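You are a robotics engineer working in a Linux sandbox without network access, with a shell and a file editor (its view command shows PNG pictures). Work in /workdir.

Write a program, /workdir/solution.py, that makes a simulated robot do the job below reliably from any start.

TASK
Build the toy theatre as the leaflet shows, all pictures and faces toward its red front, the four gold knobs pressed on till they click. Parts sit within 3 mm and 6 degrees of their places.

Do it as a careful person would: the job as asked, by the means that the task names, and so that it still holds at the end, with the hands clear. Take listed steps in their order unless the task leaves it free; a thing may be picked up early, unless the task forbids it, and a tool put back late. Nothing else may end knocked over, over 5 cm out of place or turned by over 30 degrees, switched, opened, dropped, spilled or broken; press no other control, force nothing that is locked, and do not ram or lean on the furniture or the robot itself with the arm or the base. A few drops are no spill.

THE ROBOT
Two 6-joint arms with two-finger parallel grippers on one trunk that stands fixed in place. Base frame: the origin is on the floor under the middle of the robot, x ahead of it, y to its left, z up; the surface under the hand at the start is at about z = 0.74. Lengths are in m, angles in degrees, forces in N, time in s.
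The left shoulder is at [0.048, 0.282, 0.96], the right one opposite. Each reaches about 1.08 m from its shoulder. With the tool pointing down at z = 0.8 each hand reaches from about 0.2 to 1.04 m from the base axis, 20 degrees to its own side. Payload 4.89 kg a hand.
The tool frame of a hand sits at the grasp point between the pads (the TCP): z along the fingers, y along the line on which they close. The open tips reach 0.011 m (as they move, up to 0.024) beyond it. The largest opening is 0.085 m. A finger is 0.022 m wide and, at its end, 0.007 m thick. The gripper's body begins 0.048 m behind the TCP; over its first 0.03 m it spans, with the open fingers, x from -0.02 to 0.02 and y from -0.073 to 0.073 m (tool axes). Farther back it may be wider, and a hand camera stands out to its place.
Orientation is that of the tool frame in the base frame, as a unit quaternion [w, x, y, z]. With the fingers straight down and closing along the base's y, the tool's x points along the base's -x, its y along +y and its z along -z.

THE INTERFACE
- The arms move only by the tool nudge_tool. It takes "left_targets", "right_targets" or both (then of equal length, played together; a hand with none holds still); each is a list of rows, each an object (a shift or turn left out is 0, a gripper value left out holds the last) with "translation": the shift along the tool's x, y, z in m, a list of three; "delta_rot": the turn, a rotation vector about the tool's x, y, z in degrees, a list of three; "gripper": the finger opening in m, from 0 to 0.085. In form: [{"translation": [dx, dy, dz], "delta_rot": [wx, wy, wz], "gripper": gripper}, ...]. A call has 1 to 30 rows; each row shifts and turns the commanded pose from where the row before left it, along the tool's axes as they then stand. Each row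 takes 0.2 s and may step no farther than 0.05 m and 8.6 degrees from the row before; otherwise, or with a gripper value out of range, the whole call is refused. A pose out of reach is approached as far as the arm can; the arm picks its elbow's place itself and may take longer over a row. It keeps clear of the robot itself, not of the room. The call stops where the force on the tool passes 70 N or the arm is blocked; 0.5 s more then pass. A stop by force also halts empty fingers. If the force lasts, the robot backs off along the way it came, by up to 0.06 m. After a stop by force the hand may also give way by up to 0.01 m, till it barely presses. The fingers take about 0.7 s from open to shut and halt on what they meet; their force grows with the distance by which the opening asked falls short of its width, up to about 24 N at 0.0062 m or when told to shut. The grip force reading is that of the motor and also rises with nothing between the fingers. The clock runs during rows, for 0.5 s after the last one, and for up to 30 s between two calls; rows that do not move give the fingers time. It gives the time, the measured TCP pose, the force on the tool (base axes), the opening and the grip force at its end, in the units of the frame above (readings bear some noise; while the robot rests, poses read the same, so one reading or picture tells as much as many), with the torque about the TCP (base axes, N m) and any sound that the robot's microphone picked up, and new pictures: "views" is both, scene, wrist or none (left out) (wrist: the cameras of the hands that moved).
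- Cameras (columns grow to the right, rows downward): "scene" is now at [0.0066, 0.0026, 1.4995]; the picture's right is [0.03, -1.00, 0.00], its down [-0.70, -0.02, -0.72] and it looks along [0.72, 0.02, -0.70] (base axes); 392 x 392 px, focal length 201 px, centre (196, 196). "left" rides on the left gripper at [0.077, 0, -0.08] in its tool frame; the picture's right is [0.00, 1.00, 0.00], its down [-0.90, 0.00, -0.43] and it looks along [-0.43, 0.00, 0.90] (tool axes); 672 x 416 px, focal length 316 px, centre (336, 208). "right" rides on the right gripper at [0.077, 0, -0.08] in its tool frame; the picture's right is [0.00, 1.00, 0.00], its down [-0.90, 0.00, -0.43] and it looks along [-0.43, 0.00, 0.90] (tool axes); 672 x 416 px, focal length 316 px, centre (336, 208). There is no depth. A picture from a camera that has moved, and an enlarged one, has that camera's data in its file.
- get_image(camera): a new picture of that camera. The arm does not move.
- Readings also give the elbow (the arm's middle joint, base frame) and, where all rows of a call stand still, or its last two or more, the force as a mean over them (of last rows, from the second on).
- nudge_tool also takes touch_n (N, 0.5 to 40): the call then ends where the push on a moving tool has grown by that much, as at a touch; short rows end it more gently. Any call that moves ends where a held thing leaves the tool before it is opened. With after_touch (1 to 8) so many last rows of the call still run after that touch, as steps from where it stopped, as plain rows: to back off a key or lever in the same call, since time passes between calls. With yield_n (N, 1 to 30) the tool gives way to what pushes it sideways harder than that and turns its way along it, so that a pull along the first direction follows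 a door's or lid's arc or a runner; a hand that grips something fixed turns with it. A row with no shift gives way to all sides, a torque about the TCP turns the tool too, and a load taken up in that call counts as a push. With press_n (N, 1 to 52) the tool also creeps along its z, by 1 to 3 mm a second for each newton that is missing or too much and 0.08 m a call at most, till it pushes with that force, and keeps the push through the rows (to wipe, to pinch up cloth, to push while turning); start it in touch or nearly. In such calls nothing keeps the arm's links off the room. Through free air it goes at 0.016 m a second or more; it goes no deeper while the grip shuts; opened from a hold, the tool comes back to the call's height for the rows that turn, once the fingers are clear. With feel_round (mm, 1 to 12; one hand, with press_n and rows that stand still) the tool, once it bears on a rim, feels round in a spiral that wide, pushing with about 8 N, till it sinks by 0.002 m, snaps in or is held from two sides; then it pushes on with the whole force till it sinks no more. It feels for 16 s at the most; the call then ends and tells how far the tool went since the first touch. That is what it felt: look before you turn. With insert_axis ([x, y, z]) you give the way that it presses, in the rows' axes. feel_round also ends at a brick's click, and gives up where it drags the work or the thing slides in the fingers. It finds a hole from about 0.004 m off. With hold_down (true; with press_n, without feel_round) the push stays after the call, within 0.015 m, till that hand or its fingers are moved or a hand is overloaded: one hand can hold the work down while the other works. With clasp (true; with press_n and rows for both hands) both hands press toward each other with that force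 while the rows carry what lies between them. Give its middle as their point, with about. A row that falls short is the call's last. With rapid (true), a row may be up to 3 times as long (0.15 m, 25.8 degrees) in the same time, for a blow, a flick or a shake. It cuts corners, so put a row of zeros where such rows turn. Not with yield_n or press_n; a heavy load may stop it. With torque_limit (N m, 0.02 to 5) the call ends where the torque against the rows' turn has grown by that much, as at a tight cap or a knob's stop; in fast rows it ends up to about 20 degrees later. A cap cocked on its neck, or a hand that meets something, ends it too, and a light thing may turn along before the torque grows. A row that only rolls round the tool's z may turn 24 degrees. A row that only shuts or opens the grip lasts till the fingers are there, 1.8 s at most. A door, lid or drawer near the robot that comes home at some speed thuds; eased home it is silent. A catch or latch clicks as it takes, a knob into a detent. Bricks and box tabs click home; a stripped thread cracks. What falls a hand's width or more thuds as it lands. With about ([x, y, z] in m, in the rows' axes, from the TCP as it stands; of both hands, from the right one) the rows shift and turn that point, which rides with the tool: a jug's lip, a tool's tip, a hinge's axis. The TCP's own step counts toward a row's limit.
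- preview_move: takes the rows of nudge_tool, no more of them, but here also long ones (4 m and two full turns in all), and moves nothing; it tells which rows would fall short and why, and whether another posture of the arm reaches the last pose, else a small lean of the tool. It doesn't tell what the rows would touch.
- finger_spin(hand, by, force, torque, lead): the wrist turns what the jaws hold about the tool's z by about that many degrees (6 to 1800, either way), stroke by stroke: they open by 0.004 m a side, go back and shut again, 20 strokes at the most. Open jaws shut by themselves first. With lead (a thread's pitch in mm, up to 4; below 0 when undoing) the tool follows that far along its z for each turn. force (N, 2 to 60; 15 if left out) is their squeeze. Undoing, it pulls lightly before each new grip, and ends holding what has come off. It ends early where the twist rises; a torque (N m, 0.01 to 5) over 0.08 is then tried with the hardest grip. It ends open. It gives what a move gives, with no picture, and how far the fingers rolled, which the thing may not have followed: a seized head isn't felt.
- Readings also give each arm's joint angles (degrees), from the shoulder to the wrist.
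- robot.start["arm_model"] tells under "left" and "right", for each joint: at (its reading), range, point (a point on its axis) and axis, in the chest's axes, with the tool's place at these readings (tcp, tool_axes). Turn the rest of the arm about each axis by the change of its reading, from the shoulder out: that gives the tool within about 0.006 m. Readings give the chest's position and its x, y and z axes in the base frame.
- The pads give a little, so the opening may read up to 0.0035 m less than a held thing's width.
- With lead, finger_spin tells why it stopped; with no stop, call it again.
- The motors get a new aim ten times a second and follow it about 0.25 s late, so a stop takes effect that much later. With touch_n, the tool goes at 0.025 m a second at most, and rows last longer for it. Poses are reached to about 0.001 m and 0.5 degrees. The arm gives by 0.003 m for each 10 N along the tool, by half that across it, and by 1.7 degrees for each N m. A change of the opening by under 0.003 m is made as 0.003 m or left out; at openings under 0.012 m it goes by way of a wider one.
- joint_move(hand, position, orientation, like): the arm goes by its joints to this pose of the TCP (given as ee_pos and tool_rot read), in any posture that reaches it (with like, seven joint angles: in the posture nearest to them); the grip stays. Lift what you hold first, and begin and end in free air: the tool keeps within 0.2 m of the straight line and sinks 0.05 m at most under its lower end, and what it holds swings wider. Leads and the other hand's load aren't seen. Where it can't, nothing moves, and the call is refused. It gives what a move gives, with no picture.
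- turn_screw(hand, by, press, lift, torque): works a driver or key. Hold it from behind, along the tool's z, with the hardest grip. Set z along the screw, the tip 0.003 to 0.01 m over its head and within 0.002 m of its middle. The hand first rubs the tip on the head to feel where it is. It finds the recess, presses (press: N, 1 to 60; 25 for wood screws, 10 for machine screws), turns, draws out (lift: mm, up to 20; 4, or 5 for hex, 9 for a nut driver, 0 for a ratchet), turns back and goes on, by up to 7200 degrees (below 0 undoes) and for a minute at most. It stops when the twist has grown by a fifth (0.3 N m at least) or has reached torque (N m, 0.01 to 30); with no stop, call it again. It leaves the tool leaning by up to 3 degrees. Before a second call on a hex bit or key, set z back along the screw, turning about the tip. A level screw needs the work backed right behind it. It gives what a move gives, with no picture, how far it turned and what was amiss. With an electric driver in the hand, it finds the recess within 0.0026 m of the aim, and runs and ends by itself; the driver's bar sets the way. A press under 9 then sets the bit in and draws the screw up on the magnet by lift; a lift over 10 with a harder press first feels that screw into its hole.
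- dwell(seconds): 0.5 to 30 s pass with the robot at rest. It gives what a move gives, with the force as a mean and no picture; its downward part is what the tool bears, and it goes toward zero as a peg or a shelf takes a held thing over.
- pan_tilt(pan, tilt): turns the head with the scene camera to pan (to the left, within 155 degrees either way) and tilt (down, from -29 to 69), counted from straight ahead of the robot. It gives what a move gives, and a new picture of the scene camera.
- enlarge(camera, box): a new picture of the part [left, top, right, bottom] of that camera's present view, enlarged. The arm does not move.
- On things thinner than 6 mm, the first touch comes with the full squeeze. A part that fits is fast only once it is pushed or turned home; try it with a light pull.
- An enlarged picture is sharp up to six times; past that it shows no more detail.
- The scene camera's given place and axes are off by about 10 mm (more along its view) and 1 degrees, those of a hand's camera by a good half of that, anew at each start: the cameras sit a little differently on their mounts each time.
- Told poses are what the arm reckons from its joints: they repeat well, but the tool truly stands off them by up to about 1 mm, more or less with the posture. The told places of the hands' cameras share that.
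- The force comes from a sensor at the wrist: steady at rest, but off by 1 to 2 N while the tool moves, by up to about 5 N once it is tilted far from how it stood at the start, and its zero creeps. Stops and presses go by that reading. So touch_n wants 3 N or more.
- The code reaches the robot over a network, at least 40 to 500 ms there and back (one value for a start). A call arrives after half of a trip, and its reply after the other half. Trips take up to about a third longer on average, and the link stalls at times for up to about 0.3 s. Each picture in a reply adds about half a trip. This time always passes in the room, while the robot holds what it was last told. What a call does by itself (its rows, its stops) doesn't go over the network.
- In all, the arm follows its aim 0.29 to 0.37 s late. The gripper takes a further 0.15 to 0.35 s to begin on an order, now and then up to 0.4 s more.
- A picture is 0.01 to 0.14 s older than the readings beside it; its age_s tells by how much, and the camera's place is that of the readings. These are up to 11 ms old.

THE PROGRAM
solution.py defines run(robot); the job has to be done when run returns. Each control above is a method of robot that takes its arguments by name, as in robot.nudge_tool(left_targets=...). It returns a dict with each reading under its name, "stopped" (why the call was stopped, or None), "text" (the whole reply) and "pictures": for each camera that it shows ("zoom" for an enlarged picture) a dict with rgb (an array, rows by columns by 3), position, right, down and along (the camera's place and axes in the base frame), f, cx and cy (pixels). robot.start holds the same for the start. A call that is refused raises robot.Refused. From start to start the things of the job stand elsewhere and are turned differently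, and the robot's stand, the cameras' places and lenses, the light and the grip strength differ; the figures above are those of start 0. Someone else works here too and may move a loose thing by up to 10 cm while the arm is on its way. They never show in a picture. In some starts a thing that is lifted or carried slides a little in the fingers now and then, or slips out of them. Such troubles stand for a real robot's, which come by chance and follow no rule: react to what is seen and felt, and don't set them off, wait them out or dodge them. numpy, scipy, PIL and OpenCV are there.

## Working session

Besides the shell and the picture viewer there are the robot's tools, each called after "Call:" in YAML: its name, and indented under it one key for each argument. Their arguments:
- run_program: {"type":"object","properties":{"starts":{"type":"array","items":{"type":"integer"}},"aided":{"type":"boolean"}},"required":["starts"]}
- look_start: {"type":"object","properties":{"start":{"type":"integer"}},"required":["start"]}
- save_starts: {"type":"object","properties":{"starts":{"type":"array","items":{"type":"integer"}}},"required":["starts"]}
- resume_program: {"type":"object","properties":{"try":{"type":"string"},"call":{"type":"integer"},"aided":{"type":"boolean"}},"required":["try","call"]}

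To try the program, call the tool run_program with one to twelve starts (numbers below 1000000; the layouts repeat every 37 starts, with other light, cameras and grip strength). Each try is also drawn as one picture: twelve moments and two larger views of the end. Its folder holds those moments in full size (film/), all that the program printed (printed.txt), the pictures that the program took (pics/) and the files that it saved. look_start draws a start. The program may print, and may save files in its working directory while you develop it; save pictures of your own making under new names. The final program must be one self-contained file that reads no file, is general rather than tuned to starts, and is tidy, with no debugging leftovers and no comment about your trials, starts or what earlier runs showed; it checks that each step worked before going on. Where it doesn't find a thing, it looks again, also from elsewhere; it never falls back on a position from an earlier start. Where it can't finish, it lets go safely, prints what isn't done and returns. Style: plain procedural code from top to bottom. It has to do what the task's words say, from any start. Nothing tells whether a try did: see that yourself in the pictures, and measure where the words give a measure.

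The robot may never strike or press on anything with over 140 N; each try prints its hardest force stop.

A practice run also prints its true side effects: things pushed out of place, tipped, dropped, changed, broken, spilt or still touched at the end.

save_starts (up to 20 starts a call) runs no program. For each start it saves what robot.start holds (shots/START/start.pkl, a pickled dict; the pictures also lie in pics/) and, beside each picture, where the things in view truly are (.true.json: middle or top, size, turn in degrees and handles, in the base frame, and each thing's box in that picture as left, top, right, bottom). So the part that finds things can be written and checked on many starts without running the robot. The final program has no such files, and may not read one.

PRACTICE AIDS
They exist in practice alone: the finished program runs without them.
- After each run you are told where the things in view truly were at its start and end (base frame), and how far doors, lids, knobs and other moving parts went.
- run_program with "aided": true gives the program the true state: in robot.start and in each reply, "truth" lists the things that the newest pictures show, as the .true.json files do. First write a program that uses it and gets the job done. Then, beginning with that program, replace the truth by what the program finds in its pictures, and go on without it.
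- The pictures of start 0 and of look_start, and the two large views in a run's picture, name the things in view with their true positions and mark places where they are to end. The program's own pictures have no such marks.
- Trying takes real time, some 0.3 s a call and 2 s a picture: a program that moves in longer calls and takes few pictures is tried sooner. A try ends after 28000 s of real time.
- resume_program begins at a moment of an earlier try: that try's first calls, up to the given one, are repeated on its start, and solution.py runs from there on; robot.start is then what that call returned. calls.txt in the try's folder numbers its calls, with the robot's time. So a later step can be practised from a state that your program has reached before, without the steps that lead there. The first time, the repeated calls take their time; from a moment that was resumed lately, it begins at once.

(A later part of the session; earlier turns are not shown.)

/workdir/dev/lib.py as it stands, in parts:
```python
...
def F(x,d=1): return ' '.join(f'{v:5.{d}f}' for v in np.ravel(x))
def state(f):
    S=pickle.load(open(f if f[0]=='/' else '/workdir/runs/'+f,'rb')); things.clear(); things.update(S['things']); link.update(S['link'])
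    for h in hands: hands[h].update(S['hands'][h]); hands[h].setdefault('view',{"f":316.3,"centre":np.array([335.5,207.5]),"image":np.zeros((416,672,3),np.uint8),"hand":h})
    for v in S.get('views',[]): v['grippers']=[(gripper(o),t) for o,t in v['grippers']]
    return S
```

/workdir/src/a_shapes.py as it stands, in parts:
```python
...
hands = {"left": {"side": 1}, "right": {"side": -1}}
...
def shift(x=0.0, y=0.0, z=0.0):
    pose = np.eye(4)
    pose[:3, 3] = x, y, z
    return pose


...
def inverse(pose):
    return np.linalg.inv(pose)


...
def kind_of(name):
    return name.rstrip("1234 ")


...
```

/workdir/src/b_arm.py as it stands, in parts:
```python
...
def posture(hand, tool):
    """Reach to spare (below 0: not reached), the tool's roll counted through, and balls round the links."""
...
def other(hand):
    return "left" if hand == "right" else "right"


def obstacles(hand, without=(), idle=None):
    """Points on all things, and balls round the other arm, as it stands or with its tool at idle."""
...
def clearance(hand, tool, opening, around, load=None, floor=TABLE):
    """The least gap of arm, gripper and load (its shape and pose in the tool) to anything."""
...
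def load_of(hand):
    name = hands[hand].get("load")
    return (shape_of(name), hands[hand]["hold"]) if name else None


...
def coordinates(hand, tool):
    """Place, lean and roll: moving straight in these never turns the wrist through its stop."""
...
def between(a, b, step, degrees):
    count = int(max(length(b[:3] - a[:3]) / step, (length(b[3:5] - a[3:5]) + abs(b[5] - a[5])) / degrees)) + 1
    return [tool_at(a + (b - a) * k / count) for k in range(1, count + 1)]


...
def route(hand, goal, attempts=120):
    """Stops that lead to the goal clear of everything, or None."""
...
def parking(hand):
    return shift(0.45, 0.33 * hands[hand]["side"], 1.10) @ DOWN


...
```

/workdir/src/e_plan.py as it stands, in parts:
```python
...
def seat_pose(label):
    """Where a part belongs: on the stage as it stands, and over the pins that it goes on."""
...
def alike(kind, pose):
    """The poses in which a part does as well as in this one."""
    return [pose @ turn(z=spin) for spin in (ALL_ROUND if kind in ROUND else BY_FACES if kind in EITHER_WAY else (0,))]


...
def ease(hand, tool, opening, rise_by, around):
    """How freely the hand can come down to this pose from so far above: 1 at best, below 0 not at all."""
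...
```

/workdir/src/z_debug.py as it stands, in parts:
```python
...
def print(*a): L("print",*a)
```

Call:
run_program:
  starts: [0,1,3,6,7,9,12,13,14,16,18]

```text
start 0: the program ran to its end; ended at 246 s after 120 calls; force stops 0; side effects: th doll pink is still touched; picture: runs/020_start0/film.png
truly, at the start (base frame, m): theatre stage middle [0.707, 0.018, 0.758], turned -96.0 degrees; toadstool flat middle [0.638, 0.339, 0.774], turned -96.0 degrees; hill flat middle [0.702, 0.332, 0.773], turned -96.0 degrees; fir tree flat middle [0.775, 0.375, 0.801], turned -96.0 degrees; apple tree flat middle [0.764, 0.275, 0.8], turned -96.0 degrees; castle backdrop middle [0.844, 0.317, 0.808], turned -96.0 degrees; curtain flat middle [0.786, -0.221, 0.812], turned -81.0 degrees; curtain flat middle [0.801, -0.32, 0.812], turned -81.0 degrees; peg doll middle [0.628, -0.38, 0.767], turned -161.0 degrees; peg doll middle [0.634, -0.206, 0.772], turned -160.0 degrees; peg doll middle [0.87, -0.342, 0.766], turned -72.0 degrees; theatre post middle [0.7, -0.209, 0.827], turned -81.0 degrees; theatre post middle [0.707, -0.258, 0.827], turned -81.0 degrees; theatre post middle [0.715, -0.308, 0.827], turned -81.0 degrees; theatre post middle [0.723, -0.357, 0.827], turned -81.0 degrees; star gable middle [0.562, 0.0, 0.766], turned -79.0 degrees
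truly, at the end (base frame, m): theatre stage middle [0.707, 0.018, 0.758], turned -96.0 degrees; toadstool flat middle [0.638, 0.339, 0.774], turned -96.0 degrees; hill flat middle [0.702, 0.332, 0.773], turned -96.0 degrees; fir tree flat middle [0.775, 0.375, 0.801], turned -96.0 degrees; apple tree flat middle [0.764, 0.275, 0.8], turned -96.0 degrees; castle backdrop middle [0.844, 0.317, 0.808], turned -96.0 degrees; curtain flat middle [0.786, -0.221, 0.812], turned -81.0 degrees; curtain flat middle [0.801, -0.32, 0.812], turned -81.0 degrees; peg doll middle [0.453, -0.329, 1.101], turned -153.0 degrees; peg doll middle [0.706, 0.022, 0.798], turned -166.0 degrees; peg doll middle [0.653, 0.006, 0.792], turned -108.0 degrees; theatre post middle [0.7, -0.209, 0.827], turned -81.0 degrees; theatre post middle [0.707, -0.258, 0.827], turned -81.0 degrees; theatre post middle [0.715, -0.308, 0.827], turned -81.0 degrees; theatre post middle [0.723, -0.357, 0.827], turned -81.0 degrees; star gable middle [0.562, 0.0, 0.766], turned -79.0 degrees

start 1: the program ran to its end; ended at 764 s after 402 calls; force stops 0; side effects: th backdrop is still touched; picture: runs/020_start1/film.png
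truly, at the start (base frame, m): theatre stage middle [0.799, 0.01, 0.758], turned 0.0 degrees; toadstool flat middle [0.7, 0.307, 0.774], turned -96.0 degrees; hill flat middle [0.765, 0.3, 0.773], turned -96.0 degrees; fir tree flat middle [0.837, 0.342, 0.801], turned -96.0 degrees; apple tree flat middle [0.826, 0.243, 0.8], turned -96.0 degrees; castle backdrop middle [0.906, 0.284, 0.808], turned -96.0 degrees; curtain flat middle [0.845, -0.276, 0.812], turned -94.0 degrees; curtain flat middle [0.837, -0.375, 0.812], turned -94.0 degrees; peg doll middle [0.827, -0.15, 0.767], turned -96.0 degrees; peg doll middle [0.679, -0.246, 0.772], turned -67.0 degrees; peg doll middle [0.728, -0.107, 0.766], turned 38.0 degrees; theatre post middle [0.763, -0.245, 0.827], turned -94.0 degrees; theatre post middle [0.76, -0.295, 0.827], turned -94.0 degrees; theatre post middle [0.756, -0.344, 0.827], turned -94.0 degrees; theatre post middle [0.752, -0.394, 0.827], turned -94.0 degrees; star gable middle [0.585, -0.017, 0.766], turned -94.0 degrees
truly, at the end (base frame, m): theatre stage middle [0.801, 0.011, 0.758], turned 0.0 degrees; toadstool flat middle [0.859, -0.013, 0.78], turned 0.0 degrees; hill flat middle [0.801, 0.045, 0.779], turned 0.0 degrees; fir tree flat middle [0.795, 0.029, 0.784], turned 112.0 degrees; apple tree flat middle [0.92, 0.064, 0.768], turned 61.0 degrees; castle backdrop middle [0.462, 0.331, 1.037], turned 0.0 degrees; curtain flat middle [0.718, -0.054, 0.818], turned 0.0 degrees; curtain flat middle [0.883, -0.052, 0.818], turned 0.0 degrees; peg doll middle [0.761, -0.024, 0.793], turned -52.0 degrees; peg doll middle [0.797, 0.009, 0.798], turned -69.0 degrees; peg doll middle [0.797, -0.058, 0.792], turned 62.0 degrees;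 theatre post middle [0.763, -0.245, 0.827], turned -94.0 degrees; theatre post middle [0.76, -0.295, 0.827], turned -94.0 degrees; theatre post middle [0.756, -0.344, 0.827], turned -94.0 degrees; theatre post middle [0.752, -0.394, 0.827], turned -94.0 degrees; star gable middle [0.585, -0.017, 0.766], turned -94.0 degrees

start 3: the program ran to its end; ended at 297 s after 141 calls; force stops 0; side effects: th doll pink is still touched; picture: runs/020_start3/film.png
truly, at the start (base frame, m): theatre stage middle [0.835, -0.005, 0.758], turned 177.0 degrees; toadstool flat middle [0.743, 0.333, 0.774], turned -87.0 degrees; hill flat middle [0.808, 0.336, 0.773], turned -87.0 degrees; fir tree flat middle [0.873, 0.389, 0.801], turned -87.0 degrees; apple tree flat middle [0.878, 0.289, 0.8], turned -87.0 degrees; castle backdrop middle [0.95, 0.343, 0.808], turned -87.0 degrees; curtain flat middle [0.92, -0.207, 0.812], turned -85.0 degrees; curtain flat middle [0.929, -0.306, 0.812], turned -85.0 degrees; peg doll middle [0.722, -0.454, 0.767], turned -111.0 degrees; peg doll middle [0.788, -0.414, 0.772], turned 52.0 degrees; peg doll middle [0.884, -0.427, 0.766], turned 63.0 degrees; theatre post middle [0.835, -0.189, 0.827], turned -85.0 degrees; theatre post middle [0.839, -0.239, 0.827], turned -85.0 degrees; theatre post middle [0.844, -0.289, 0.827], turned -85.0 degrees; theatre post middle [0.848, -0.339, 0.827], turned -85.0 degrees; star gable middle [0.653, 0.019, 0.766], turned -99.0 degrees
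truly, at the end (base frame, m): theatre stage middle [0.762, -0.023, 0.758], turned 178.0 degrees; toadstool flat middle [0.743, 0.333, 0.774], turned -87.0 degrees; hill flat middle [0.808, 0.336, 0.773], turned -87.0 degrees; fir tree flat middle [0.873, 0.389, 0.801], turned -87.0 degrees; apple tree flat middle [0.878, 0.289, 0.8], turned -87.0 degrees; castle backdrop middle [0.95, 0.343, 0.808], turned -87.0 degrees; curtain flat middle [0.92, -0.207, 0.812], turned -85.0 degrees; curtain flat middle [0.929, -0.306, 0.812], turned -85.0 degrees; peg doll middle [0.721, -0.454, 0.801], turned -111.0 degrees; peg doll middle [0.766, -0.021, 0.798], turned -12.0 degrees; peg doll middle [0.746, 0.029, 0.792], turned 45.0 degrees; theatre post middle [0.835, -0.189, 0.827], turned -85.0 degrees; theatre post middle [0.839, -0.239, 0.827], turned -85.0 degrees; theatre post middle [0.844, -0.289, 0.827], turned -85.0 degrees; theatre post middle [0.848, -0.339, 0.827], turned -85.0 degrees; star gable middle [0.621, 0.215, 0.766], turned 90.0 degrees
TRACEBACK

start 6: the program ran to its end; ended at 735 s after 417 calls; force stops 0; side effects: th post1 is still touched; picture: runs/020_start6/film.png
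truly, at the start (base frame, m): theatre stage middle [0.552, 0.009, 0.758], turned -83.0 degrees; toadstool flat middle [0.431, 0.343, 0.774], turned -97.0 degrees; hill flat middle [0.496, 0.335, 0.773], turned -97.0 degrees; fir tree flat middle [0.569, 0.376, 0.801], turned -97.0 degrees; apple tree flat middle [0.556, 0.277, 0.8], turned -97.0 degrees; castle backdrop middle [0.637, 0.317, 0.808], turned -97.0 degrees; curtain flat middle [0.558, -0.232, 0.812], turned -90.0 degrees; curtain flat middle [0.559, -0.332, 0.812], turned -90.0 degrees; peg doll middle [0.765, -0.346, 0.767], turned -17.0 degrees; peg doll middle [0.351, -0.437, 0.772], turned -32.0 degrees; peg doll middle [0.373, -0.29, 0.766], turned -48.0 degrees; theatre post middle [0.475, -0.208, 0.827], turned -90.0 degrees; theatre post middle [0.475, -0.258, 0.827], turned -90.0 degrees; theatre post middle [0.475, -0.308, 0.827], turned -90.0 degrees; theatre post middle [0.476, -0.358, 0.827], turned -90.0 degrees; star gable middle [0.386, 0.032, 0.766], turned -91.0 degrees
truly, at the end (base frame, m): theatre stage middle [0.552, 0.009, 0.758], turned -83.0 degrees; toadstool flat middle [0.463, 0.257, 0.774], turned -95.0 degrees; hill flat middle [0.586, 0.014, 0.779], turned -83.0 degrees; fir tree flat middle [0.551, 0.075, 0.807], turned -82.0 degrees; apple tree flat middle [0.528, 0.072, 0.787], turned -4.0 degrees; castle backdrop middle [0.618, 0.017, 0.814], turned -83.0 degrees; curtain flat middle [0.483, 0.084, 0.818], turned -83.0 degrees; curtain flat middle [0.501, -0.081, 0.818], turned -83.0 degrees; peg doll middle [0.511, 0.043, 0.794], turned 35.0 degrees; peg doll middle [0.401, -0.402, 0.751], turned -103.0 degrees; peg doll middle [0.503, -0.015, 0.792], turned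 -77.0 degrees; theatre post middle [0.5, -0.139, 0.822], turned -126.0 degrees; theatre post middle [0.45, -0.329, 1.045], turned -30.0 degrees; theatre post middle [0.475, -0.308, 0.827], turned -90.0 degrees; theatre post middle [0.476, -0.358, 0.827], turned -90.0 degrees; star gable middle [0.386, 0.032, 0.766], turned -91.0 degrees

start 7: the program ran to its end; ended at 287 s after 125 calls; force stops 0; side effects: th doll green is still touched; picture: runs/020_start7/film.png
truly, at the start (base frame, m): theatre stage middle [0.894, 0.034, 0.758], turned 102.0 degrees; toadstool flat middle [0.788, 0.31, 0.774], turned -93.0 degrees; hill flat middle [0.853, 0.307, 0.773], turned -93.0 degrees; fir tree flat middle [0.923, 0.354, 0.801], turned -93.0 degrees; apple tree flat middle [0.918, 0.254, 0.8], turned -93.0 degrees; castle backdrop middle [0.995, 0.301, 0.808], turned -93.0 degrees; curtain flat middle [0.962, -0.252, 0.812], turned -110.0 degrees; curtain flat middle [0.927, -0.346, 0.812], turned -110.0 degrees; peg doll middle [0.715, -0.244, 0.767], turned -161.0 degrees; peg doll middle [0.857, -0.433, 0.766], turned 94.0 degrees; theatre post middle [0.893, -0.2, 0.827], turned -110.0 degrees; theatre post middle [0.875, -0.247, 0.827], turned -110.0 degrees; theatre post middle [0.858, -0.294, 0.827], turned -110.0 degrees; theatre post middle [0.84, -0.34, 0.827], turned -110.0 degrees; star gable middle [0.707, 0.042, 0.766], turned -103.0 degrees; back bar middle [0.763, -0.306, 0.745], turned -90.0 degrees
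truly, at the end (base frame, m): theatre stage middle [0.76, -0.004, 0.758], turned 101.0 degrees; toadstool flat middle [0.747, 0.312, 0.774], turned -93.0 degrees; hill flat middle [0.811, 0.31, 0.773], turned -93.0 degrees; fir tree flat middle [0.879, 0.357, 0.801], turned -93.0 degrees; apple tree flat middle [0.875, 0.257, 0.8], turned -93.0 degrees; castle backdrop middle [0.951, 0.303, 0.808], turned -93.0 degrees; curtain flat middle [0.947, -0.226, 0.812], turned -115.0 degrees; curtain flat middle [0.904, -0.317, 0.812], turned -115.0 degrees; peg doll middle [1.075, -0.244, 0.772], turned -135.0 degrees; peg doll middle [0.452, -0.33, 1.098], turned 123.0 degrees; theatre post middle [0.88, -0.167, 0.827], turned -116.0 degrees; theatre post middle [0.857, -0.212, 0.828], turned -110.0 degrees; theatre post middle [0.837, -0.257, 0.827], turned -115.0 degrees; theatre post middle [0.816, -0.303, 0.827], turned -115.0 degrees; star gable middle [0.665, -0.264, 0.766], turned 90.0 degrees; back bar middle [0.763, -0.306, 0.745], turned -90.0 degrees

start 9: the program ran to its end; ended at 975 s after 518 calls; force stops 0; side effects: none; picture: runs/020_start9/film.png
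truly, at the start (base frame, m): theatre stage middle [0.569, 0.022, 0.758], turned -111.0 degrees; toadstool flat middle [0.426, 0.37, 0.774], turned -107.0 degrees; hill flat middle [0.488, 0.352, 0.773], turned -107.0 degrees; fir tree flat middle [0.567, 0.38, 0.801], turned -107.0 degrees; apple tree flat middle [0.538, 0.284, 0.8], turned -107.0 degrees; castle backdrop middle [0.624, 0.311, 0.808], turned -107.0 degrees; curtain flat middle [0.565, -0.236, 0.812], turned -69.0 degrees; curtain flat middle [0.601, -0.329, 0.812], turned -69.0 degrees; peg doll middle [0.783, -0.297, 0.767], turned 19.0 degrees; peg doll middle [0.414, -0.005, 0.772], turned 166.0 degrees; peg doll middle [0.335, -0.266, 0.766], turned 75.0 degrees; theatre post middle [0.479, -0.242, 0.827], turned -69.0 degrees; theatre post middle [0.497, -0.289, 0.827], turned -69.0 degrees; theatre post middle [0.515, -0.336, 0.827], turned -69.0 degrees; theatre post middle [0.533, -0.382, 0.827], turned -69.0 degrees; star gable middle [0.351, 0.015, 0.766], turned -96.0 degrees
truly, at the end (base frame, m): theatre stage middle [0.569, 0.022, 0.758], turned -111.0 degrees; toadstool flat middle [0.526, -0.024, 0.78], turned -111.0 degrees; hill flat middle [0.602, 0.01, 0.779], turned -111.0 degrees; fir tree flat middle [0.599, 0.081, 0.807], turned -111.0 degrees; apple tree flat middle [0.553, -0.042, 0.806], turned -111.0 degrees; castle backdrop middle [0.631, -0.001, 0.814], turned -111.0 degrees; curtain flat middle [0.54, 0.121, 0.818], turned -111.0 degrees; curtain flat middle [0.519, 0.012, 0.786], turned -19.0 degrees; peg doll middle [0.708, -0.245, 0.751], turned -31.0 degrees; peg doll middle [0.569, 0.026, 0.798], turned -169.0 degrees; peg doll middle [0.445, -0.141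, 0.751], turned -99.0 degrees; theatre post middle [0.549, 0.152, 0.827], turned 39.0 degrees; theatre post middle [0.468, -0.063, 0.827], turned -81.0 degrees; theatre post middle [0.67, 0.107, 0.827], turned 39.0 degrees; theatre post middle [0.589, -0.109, 0.828], turned -9.0 degrees; star gable middle [0.351, 0.016, 0.766], turned -97.0 degrees

start 12: the program ran to its end; ended at 258 s after 107 calls; force stops 0; side effects: th doll purple is still touched; picture: runs/020_start12/film.png
truly, at the start (base frame, m): theatre stage middle [0.853, 0.015, 0.758], turned -121.0 degrees; toadstool flat middle [0.722, 0.338, 0.774], turned -96.0 degrees; hill flat middle [0.787, 0.331, 0.773], turned -96.0 degrees; fir tree flat middle [0.86, 0.373, 0.801], turned -96.0 degrees; apple tree flat middle [0.848, 0.274, 0.8], turned -96.0 degrees; castle backdrop middle [0.928, 0.315, 0.808], turned -96.0 degrees; curtain flat middle [0.927, -0.217, 0.812], turned -84.0 degrees; curtain flat middle [0.938, -0.316, 0.812], turned -84.0 degrees; peg doll middle [1.051, -0.287, 0.767], turned -174.0 degrees; peg doll middle [0.623, -0.087, 0.772], turned -166.0 degrees; peg doll middle [0.749, -0.353, 0.766], turned 114.0 degrees; theatre post middle [0.841, -0.201, 0.827], turned -84.0 degrees; theatre post middle [0.847, -0.251, 0.827], turned -84.0 degrees; theatre post middle [0.852, -0.3, 0.827], turned -84.0 degrees; theatre post middle [0.857, -0.35, 0.827], turned -84.0 degrees; star gable middle [0.671, 0.047, 0.766], turned -92.0 degrees
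truly, at the end (base frame, m): theatre stage middle [0.748, -0.004, 0.758], turned -121.0 degrees; hill flat middle [0.787, 0.331, 0.773], turned -96.0 degrees; fir tree flat middle [0.86, 0.373, 0.801], turned -96.0 degrees; apple tree flat middle [0.848, 0.274, 0.8], turned -96.0 degrees; castle backdrop middle [0.928, 0.315, 0.808], turned -96.0 degrees; curtain flat middle [0.927, -0.217, 0.812], turned -84.0 degrees; peg doll middle [0.726, -0.25, 0.807], turned -166.0 degrees; peg doll middle [0.695, 0.007, 0.792], turned 108.0 degrees; theatre post middle [0.841, -0.201, 0.827], turned -84.0 degrees; theatre post middle [0.847, -0.251, 0.827], turned -84.0 degrees; star gable middle [0.65, 0.17, 0.766], turned -100.0 degrees; back bar middle [0.661, -0.285, 0.745], turned 98.0 degrees; post stand middle [0.889, -0.271, 0.749], turned -84.0 degrees
TRACEBACK

start 13: the program ran to its end; ended at 912 s after 431 calls; force stops 0; side effects: th post0 is still touched; picture: runs/020_start13/film.png
truly, at the start (base frame, m): theatre stage middle [0.787, -0.027, 0.758], turned 4.0 degrees; toadstool flat middle [0.678, 0.251, 0.774], turned -84.0 degrees; hill flat middle [0.743, 0.258, 0.773], turned -84.0 degrees; fir tree flat middle [0.805, 0.315, 0.801], turned -84.0 degrees; apple tree flat middle [0.815, 0.216, 0.8], turned -84.0 degrees; castle backdrop middle [0.884, 0.273, 0.808], turned -84.0 degrees; curtain flat middle [0.844, -0.216, 0.812], turned -77.0 degrees; curtain flat middle [0.867, -0.313, 0.812], turned -77.0 degrees; peg doll middle [0.583, -0.29, 0.767], turned 75.0 degrees; peg doll middle [0.736, -0.47, 0.772], turned -121.0 degrees; peg doll middle [0.686, -0.493, 0.766], turned -11.0 degrees; theatre post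 middle [0.757, -0.211, 0.827], turned -77.0 degrees; theatre post middle [0.769, -0.26, 0.827], turned -77.0 degrees; theatre post middle [0.78, -0.308, 0.827], turned -77.0 degrees; theatre post middle [0.792, -0.357, 0.827], turned -77.0 degrees; star gable middle [0.601, -0.033, 0.766], turned -89.0 degrees
truly, at the end (base frame, m): theatre stage middle [0.787, -0.028, 0.758], turned 3.0 degrees; toadstool flat middle [0.846, -0.049, 0.78], turned 3.0 degrees; hill flat middle [0.796, 0.068, 0.757], turned 4.0 degrees; fir tree flat middle [0.722, -0.028, 0.807], turned 3.0 degrees; apple tree flat middle [0.768, 0.124, 0.751], turned -109.0 degrees; castle backdrop middle [0.783, 0.033, 0.814], turned 3.0 degrees; curtain flat middle [0.693, -0.162, 0.742], turned -86.0 degrees; curtain flat middle [0.873, -0.085, 0.818], turned 4.0 degrees; peg doll middle [0.75, -0.066, 0.793], turned 88.0 degrees; peg doll middle [0.784, -0.03, 0.798], turned -162.0 degrees; peg doll middle [0.808, -0.079, 0.792], turned -7.0 degrees; theatre post middle [0.435, 0.33, 1.034], turned -34.0 degrees; theatre post middle [0.769, -0.26, 0.827], turned -77.0 degrees; theatre post middle [0.669, 0.03, 0.827], turned -42.0 degrees; theatre post middle [0.792, -0.357, 0.827], turned -77.0 degrees; star gable middle [0.601, -0.033, 0.766], turned -89.0 degrees

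start 14: the program ran to its end; ended at 1233 s after 671 calls; force stops 0; side effects: th curtain b is still touched; picture: runs/020_start14/film.png
truly, at the start (base frame, m): theatre stage middle [0.778, -0.087, 0.758], turned -92.0 degrees; toadstool flat middle [0.696, 0.191, 0.774], turned -83.0 degrees; hill flat middle [0.761, 0.199, 0.773], turned -83.0 degrees; fir tree flat middle [0.822, 0.257, 0.801], turned -83.0 degrees; apple tree flat middle [0.834, 0.157, 0.8], turned -83.0 degrees; castle backdrop middle [0.902, 0.216, 0.808], turned -83.0 degrees; curtain flat middle [0.839, -0.351, 0.812], turned -64.0 degrees; curtain flat middle [0.883, -0.441, 0.812], turned -64.0 degrees; peg doll middle [0.96, -0.089, 0.767], turned 55.0 degrees; peg doll middle [0.682, -0.304, 0.772], turned -166.0 degrees; peg doll middle [0.656, -0.092, 0.766], turned 119.0 degrees; theatre post middle [0.753, -0.366, 0.827], turned -64.0 degrees; theatre post middle [0.775, -0.411, 0.827], turned -64.0 degrees; theatre post middle [0.797, -0.455, 0.827], turned -64.0 degrees; theatre post middle [0.819, -0.5, 0.827], turned -64.0 degrees; star gable middle [0.605, -0.038, 0.766], turned -93.0 degrees
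truly, at the end (base frame, m): theatre stage middle [0.778, -0.088, 0.758], turned -92.0 degrees; toadstool flat middle [0.753, -0.146, 0.78], turned -92.0 degrees; hill flat middle [0.812, -0.089, 0.779], turned -92.0 degrees; fir tree flat middle [0.789, -0.022, 0.807], turned -92.0 degrees; apple tree flat middle [0.782, -0.094, 0.777], turned 0.0 degrees; castle backdrop middle [0.902, 0.216, 0.808], turned -83.0 degrees; curtain flat middle [0.721, -0.004, 0.818], turned -92.0 degrees; curtain flat middle [0.45, -0.33, 1.04], turned 0.0 degrees; peg doll middle [0.959, -0.089, 0.767], turned 57.0 degrees; peg doll middle [0.73, -0.196, 0.798], turned -170.0 degrees; peg doll middle [0.726, -0.105, 0.792], turned 132.0 degrees; theatre post middle [0.753, -0.366, 0.827], turned -64.0 degrees; theatre post middle [0.775, -0.411, 0.827], turned -64.0 degrees; theatre post middle [0.797, -0.456, 0.827], turned -64.0 degrees; theatre post middle [0.819, -0.5, 0.827], turned -64.0 degrees; star gable middle [0.605, -0.038, 0.766], turned -93.0 degrees

start 16: the program ran to its end; ended at 1046 s after 504 calls; force stops 0; side effects: th post3 is still touched; picture: runs/020_start16/film.png
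truly, at the start (base frame, m): theatre stage middle [0.884, -0.049, 0.758], turned -4.0 degrees; toadstool flat middle [0.784, 0.291, 0.774], turned -103.0 degrees; hill flat middle [0.847, 0.276, 0.773], turned -103.0 degrees; fir tree flat middle [0.924, 0.309, 0.801], turned -103.0 degrees; apple tree flat middle [0.901, 0.212, 0.8], turned -103.0 degrees; castle backdrop middle [0.985, 0.243, 0.808], turned -103.0 degrees; curtain flat middle [0.989, -0.217, 0.812], turned -78.0 degrees; curtain flat middle [1.01, -0.315, 0.812], turned -78.0 degrees; peg doll middle [0.897, 0.071, 0.767], turned 95.0 degrees; peg doll middle [1.029, -0.444, 0.772], turned 109.0 degrees; peg doll middle [0.778, -0.18, 0.766], turned -40.0 degrees; theatre post middle [0.902, -0.211, 0.827], turned -78.0 degrees; theatre post middle [0.913, -0.26, 0.827], turned -78.0 degrees; theatre post middle [0.923, -0.308, 0.827], turned -78.0 degrees; theatre post middle [0.934, -0.357, 0.827], turned -78.0 degrees; star gable middle [0.689, -0.21, 0.766], turned 90.0 degrees
truly, at the end (base frame, m): theatre stage middle [0.779, -0.069, 0.758], turned -4.0 degrees; toadstool flat middle [0.835, -0.096, 0.78], turned -4.0 degrees; hill flat middle [0.781, -0.036, 0.779], turned -4.0 degrees; fir tree flat middle [0.714, -0.057, 0.807], turned -3.0 degrees; apple tree flat middle [0.854, 0.034, 0.756], turned 56.0 degrees; castle backdrop middle [0.896, -0.006, 0.778], turned 40.0 degrees; curtain flat middle [0.692, -0.126, 0.818], turned -4.0 degrees; curtain flat middle [0.857, -0.139, 0.818], turned -4.0 degrees; peg doll middle [0.862, 0.135, 0.75], turned -154.0 degrees; peg doll middle [0.775, -0.07, 0.798], turned -89.0 degrees; peg doll middle [0.794, -0.121, 0.792], turned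 62.0 degrees; theatre post middle [0.882, -0.221, 0.827], turned -87.0 degrees; theatre post middle [0.884, -0.271, 0.827], turned -86.0 degrees; theatre post middle [0.668, 0.003, 0.827], turned -26.0 degrees; theatre post middle [0.434, -0.329, 1.043], turned -90.0 degrees; star gable middle [0.695, -0.31, 0.766], turned -100.0 degrees

start 18: the program ran to its end; ended at 443 s after 182 calls; force stops 0; side effects: th doll green on the floor; th doll pink is still touched; picture: runs/020_start18/film.png
truly, at the start (base frame, m): theatre stage middle [0.887, 0.024, 0.758], turned -180.0 degrees; toadstool flat middle [0.775, 0.326, 0.774], turned -87.0 degrees; hill flat middle [0.84, 0.329, 0.773], turned -87.0 degrees; fir tree flat middle [0.906, 0.382, 0.801], turned -87.0 degrees; apple tree flat middle [0.91, 0.282, 0.8], turned -87.0 degrees; castle backdrop middle [0.982, 0.335, 0.808], turned -87.0 degrees; curtain flat middle [0.954, -0.241, 0.812], turned -99.0 degrees; curtain flat middle [0.939, -0.34, 0.812], turned -99.0 degrees; peg doll middle [0.876, -0.43, 0.767], turned -88.0 degrees; peg doll middle [0.74, -0.156, 0.772], turned -85.0 degrees; peg doll middle [0.672, -0.157, 0.766], turned -24.0 degrees; theatre post middle [0.875, -0.204, 0.827], turned -99.0 degrees; theatre post middle [0.867, -0.253, 0.827], turned -99.0 degrees; theatre post middle [0.86, -0.303, 0.827], turned -99.0 degrees; theatre post middle [0.853, -0.352, 0.827], turned -99.0 degrees; star gable middle [0.72, 0.02, 0.766], turned -92.0 degrees
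truly, at the end (base frame, m): theatre stage middle [0.784, -0.055, 0.758], turned -180.0 degrees; toadstool flat middle [0.735, 0.323, 0.774], turned -87.0 degrees; hill flat middle [0.799, 0.327, 0.773], turned -87.0 degrees; fir tree flat middle [0.863, 0.38, 0.801], turned -87.0 degrees; apple tree flat middle [0.868, 0.28, 0.8], turned -87.0 degrees; castle backdrop middle [0.939, 0.334, 0.808], turned -87.0 degrees; curtain flat middle [0.954, -0.241, 0.812], turned -99.0 degrees; curtain flat middle [0.939, -0.34, 0.812], turned -99.0 degrees; peg doll middle [0.877, -0.43, 0.802], turned -88.0 degrees; peg doll middle [0.788, -0.054, 0.798], turned 5.0 degrees; peg doll middle [0.526, 0.291, 0.011], turned 0.0 degrees; theatre post middle [0.875, -0.204, 0.827], turned -99.0 degrees; theatre post middle [0.867, -0.253, 0.827], turned -99.0 degrees; theatre post middle [0.86, -0.303, 0.827], turned -99.0 degrees; theatre post middle [0.853, -0.352, 0.827], turned -99.0 degrees; star gable middle [0.771, -0.401, 0.766], turned 90.0 degrees
TRACEBACK
```

```bash
cd /workdir/dev; for s in 0 1 3 6 7 12 13 14 16 18; do echo "# $s"; grep -E "drops|dropped|!!|Error|print" ../runs/020_start$s/log.txt | cut -c1-130 | tail -n 5; done; ls ../runs/020*/d*.pkl | wc -l
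```

```text
# 0
[44 95 18] drops ['back left knob', 'back right knob', 'fir', 'left curtain', 'toadstool']
[97 197 29] !! travel the left hand fell short
[97 197 29] print the left hand fell short
[118 238 34] !! travel the left hand fell short
[118 238 34] print the left hand fell short
# 1
[235 461 36]  dropped fir [0.733, 0.017, 0.875] 14 15
[385 738 50] !! insert the backdrop is out of reach as it is held
[385 738 50] print the backdrop is out of reach as it is held
[402 764 53] !! travel no free way for the left hand
[402 764 53] print no free way for the left hand
# 3
[71 172 30] drops ['back bar', 'fir', 'gable', 'left curtain', 'queen']
[73 184 31] !! travel the left hand fell short
[73 184 31] print the left hand fell short
TypeError: Value after * must be an iterable, not NoneType
# 6
[352 613 54]  dropped post 1 [0.5, -0.14, 1.0] 6 18
[394 693 60] !! travel the left hand fell short
[394 693 60] print the left hand fell short
[415 729 64] !! travel the left hand fell short
[415 729 64] print the left hand fell short
# 7
[106 258 33] drops ['back right post', 'front right post', 'left curtain', 'right curtain', 'toadstool']
[107 262 33] !! travel no free way for the right hand
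[107 262 33] print no free way for the right hand
[125 286 37] !! travel no free way for the right hand
[125 286 37] print no free way for the right hand
# 12
[80 205 35] drops ['back right knob', 'backdrop', 'fir', 'front right knob', 'wizard']
TypeError: Value after * must be an iterable, not NoneType
# 13
[263 561 41]  dropped curtain 1 [0.791, -0.173, 0.885] 5 13
[398 838 64] !! insert the post 1 is not seen in the hand
[398 838 64] print the post 1 is not seen in the hand
[429 900 71] !! insert the post 1 is not seen in the hand
[429 900 71] print the post 1 is not seen in the hand
# 14
[211 394 32]  dropped apple tree [0.803, -0.037, 0.898] 7 12
[479 887 58] !! insert the curtain 2 did not go in
[479 887 58] print the curtain 2 did not go in
[669 1226 80] !! insert the curtain 2 did not go in
[669 1226 80] print the curtain 2 did not go in
# 16
[407 848 73]  dropped backdrop [0.791, 0.011, 0.904] 33 37
[478 989 78] !! measure the stage is not where it was
[478 989 78] print the stage is not where it was
[502 1035 83] !! measure the stage is not where it was
[502 1035 83] print the stage is not where it was
# 18
[97 270 45] !! put_down the green doll was not felt on the table
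[97 270 45] print the green doll was not felt on the table
[118 306 50] drops ['apple tree', 'back left post', 'front left post', 'green doll', 'queen']
[120 314 50]  dropped green doll [0.523, 0.254, 1.012] 3 13
TypeError: Value after * must be an iterable, not NoneType
22
```

```bash
cd /workdir/dev; cat > a.py <<'E'
from lib import *
for s,label in ((3,'queen'),(12,'wizard'),(7,'green doll'),(18,'queen')):
    state(f'020_start{s}/end.pkl'); hand=next(h for h in hands if hands[h]['load']); name=hands[hand]['load']
    away=inverse(hands[hand]["hold"]); around=obstacles(hand,idle=parking(other(hand)))
    tool=max((p@away for p in alike(kind_of(name),seat_pose(label))),key=lambda t:ease(hand,t,.033,.05,around)-0.0003*abs(posture(hand,t)[1]))
    g=shift(z=.038)@tool; ar=obstacles(hand); st=hands[hand]['tool']
    print(s,hand,name,F(coordinates(hand,st),2),'->',F(coordinates(hand,g),2),'cl',F([clearance(hand,p,.024,ar,load_of(hand)) for p in (st,g)],3),posture(hand,st)[0],route(hand,g) is not None)
    print('   ',[F(p[:3,3],2)+' %.3f'%clearance(hand,p,.024,ar,load_of(hand)) for p in between(coordinates(hand,shift(z=.1)@st),coordinates(hand,shift(z=.1)@g),.1,90)])
E
python3 a.py; python3 lg.py 020_start18 "room" | tail -n 12| cut -c1-120; grep -n "" ../runs/020_start0/calls.txt | sed -n 94,99p;  ls ../runs/020_start0
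```

```text
3 right queen  0.72 -0.45  0.80 -10.37 -5.82 -59.83 ->  0.80  0.01  0.83  5.54 -10.52 27.76 cl 0.019 0.020 0.2901785762519373 True
    [' 0.74 -0.36  0.91 0.030', ' 0.75 -0.27  0.91 0.030', ' 0.77 -0.18  0.92 0.030', ' 0.79 -0.08  0.92 0.030', ' 0.80  0.01  0.93 0.030']
12 right wizard  0.73 -0.25  0.80  0.11 -0.11  0.11 ->  0.75  0.00  0.83  0.03 -0.11 14.10 cl 0.030 0.028 0.2371579307868995 True
    [' 0.73 -0.17  0.91 0.030', ' 0.74 -0.08  0.92 0.030', ' 0.75  0.00  0.93 0.030']
7 right green doll  0.45 -0.33  1.10  0.11 -0.23 -0.23 ->  0.81  0.02  0.83 -2.32 12.03 -169.07 cl 0.030 -1.000 0.3473203174603 False
    [' 0.51 -0.27  1.15 0.030', ' 0.57 -0.21  1.11 0.030', ' 0.63 -0.15  1.06 0.030', ' 0.69 -0.09  1.02 0.030', ' 0.75 -0.03  0.97 0.030', ' 0.81  0.02  0.93 -1.000']
18 right queen  0.87 -0.43  0.80 -6.04 -10.63 -29.83 ->  0.83 -0.02  0.83 -3.20 11.80 -164.83 cl 0.011 -1.000 0.1541214534391404 False
    [' 0.86 -0.35  0.91 -0.004', ' 0.86 -0.27  0.91 -0.003', ' 0.85 -0.18  0.92 0.006', ' 0.84 -0.10  0.92 0.030', ' 0.83 -0.02  0.93 -1.000']
62 stop: row 20 (left)F changed 0.6947 0.1548 0.7686| -0.1 -0.4 0.8|
65 look 1.00 0.5 0.1 0| 0 0 0|
65 drag left rack hill -41.0 -1.9 0|
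65 plan hill left lean 0 worth 0.97
68 look 0.92 1.8 0.9 0.1| 0.4 -0.1 -0.1|
71 grip 4.0 -0.3 0.1 0.9|
75 look 1.00 1.3 -0.3 0| 0 0 0.1|
75 drag stage stage -105.0 -80 0|
75 plan stage left lean 12 worth 0.96
78 look 0.99 -0.3 -0.1 0| 0 0 -0.1|
81 grip 6.0 0.6 0.2 0.5|
86 look 0.98 0.1 0.4 0| 0 0 0.1|
94:94 181.7 s nudge_tool
95:95 187.6 s nudge_tool
96:96 195.4 s nudge_tool
97:97 196.7 s nudge_tool
98:98 199.3 s nudge_tool
99:99 201.8 s nudge_tool
calls.txt
end.pkl
film
film.png
log.txt
m0048.pkl
m0052.pkl
m0056.pkl
m0060.pkl
m0074.pkl
m0077.pkl
m0080.pkl
m0084.pkl
o0039_lookgreendoll.jpg
o0048_greendoll.jpg
o0052_greendoll.jpg
o0056_greendoll.jpg
o0060_greendoll.jpg
o0063_lookwizard.jpg
o0074_wizard.jpg
o0077_wizard.jpg
o0080_wizard.jpg
o0084_wizard.jpg
o0087_lookqueen.jpg
pics
printed.txt
s0036.pkl
s0060.pkl
s0084.pkl
s0116.pkl
solution.py
v0018.pkl
v0116.pkl
```

```bash
cd /workdir/dev; head -30 pm.py; grep -l preview *.py; grep -rh -i -m3 "preview\|would fall" ../runs/00*/printed.txt | cut -c1-300 | head
```

```text
import sys, cv2, numpy as np, pickle
out,cols,sc=sys.argv[1],int(sys.argv[2]),float(sys.argv[3]); ims=[]
for f in sys.argv[4:]:
    m=np.ascontiguousarray(pickle.load(open(f,'rb'))['rgb'][:,:,::-1]) if f.endswith('pkl') else cv2.imread(f)
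    m=cv2.resize(m,None,fx=sc,fy=sc,interpolation=cv2.INTER_AREA if sc<1 else cv2.INTER_CUBIC)
    cv2.putText(m,'/'.join(f.split('/')[-2:])[:-4],(3,12),0,0.45,(0,255,255),1); ims.append(m)
h=max(m.shape[0] for m in ims); w=max(m.shape[1] for m in ims); rows=-(-len(ims)//cols)
W=np.zeros((rows*h,cols*w,3),np.uint8)
for i,m in enumerate(ims): W[i//cols*h:i//cols*h+m.shape[0],i%cols*w:i%cols*w+m.shape[1]]=m
cv2.imwrite(out,W)
e1.py
{'stopped': None, 'text': 'left hand would fall short: row 1 (row 1: joint 3 at its end (1 is at the shoulder); short by 0.296 m and 0.0 degrees; no clear posture reaches the last pose from here)', 'left hand would fall short': 'row 1 (row 1: joint 3 at its end (1 is at the shoulder); short by 0.296
```

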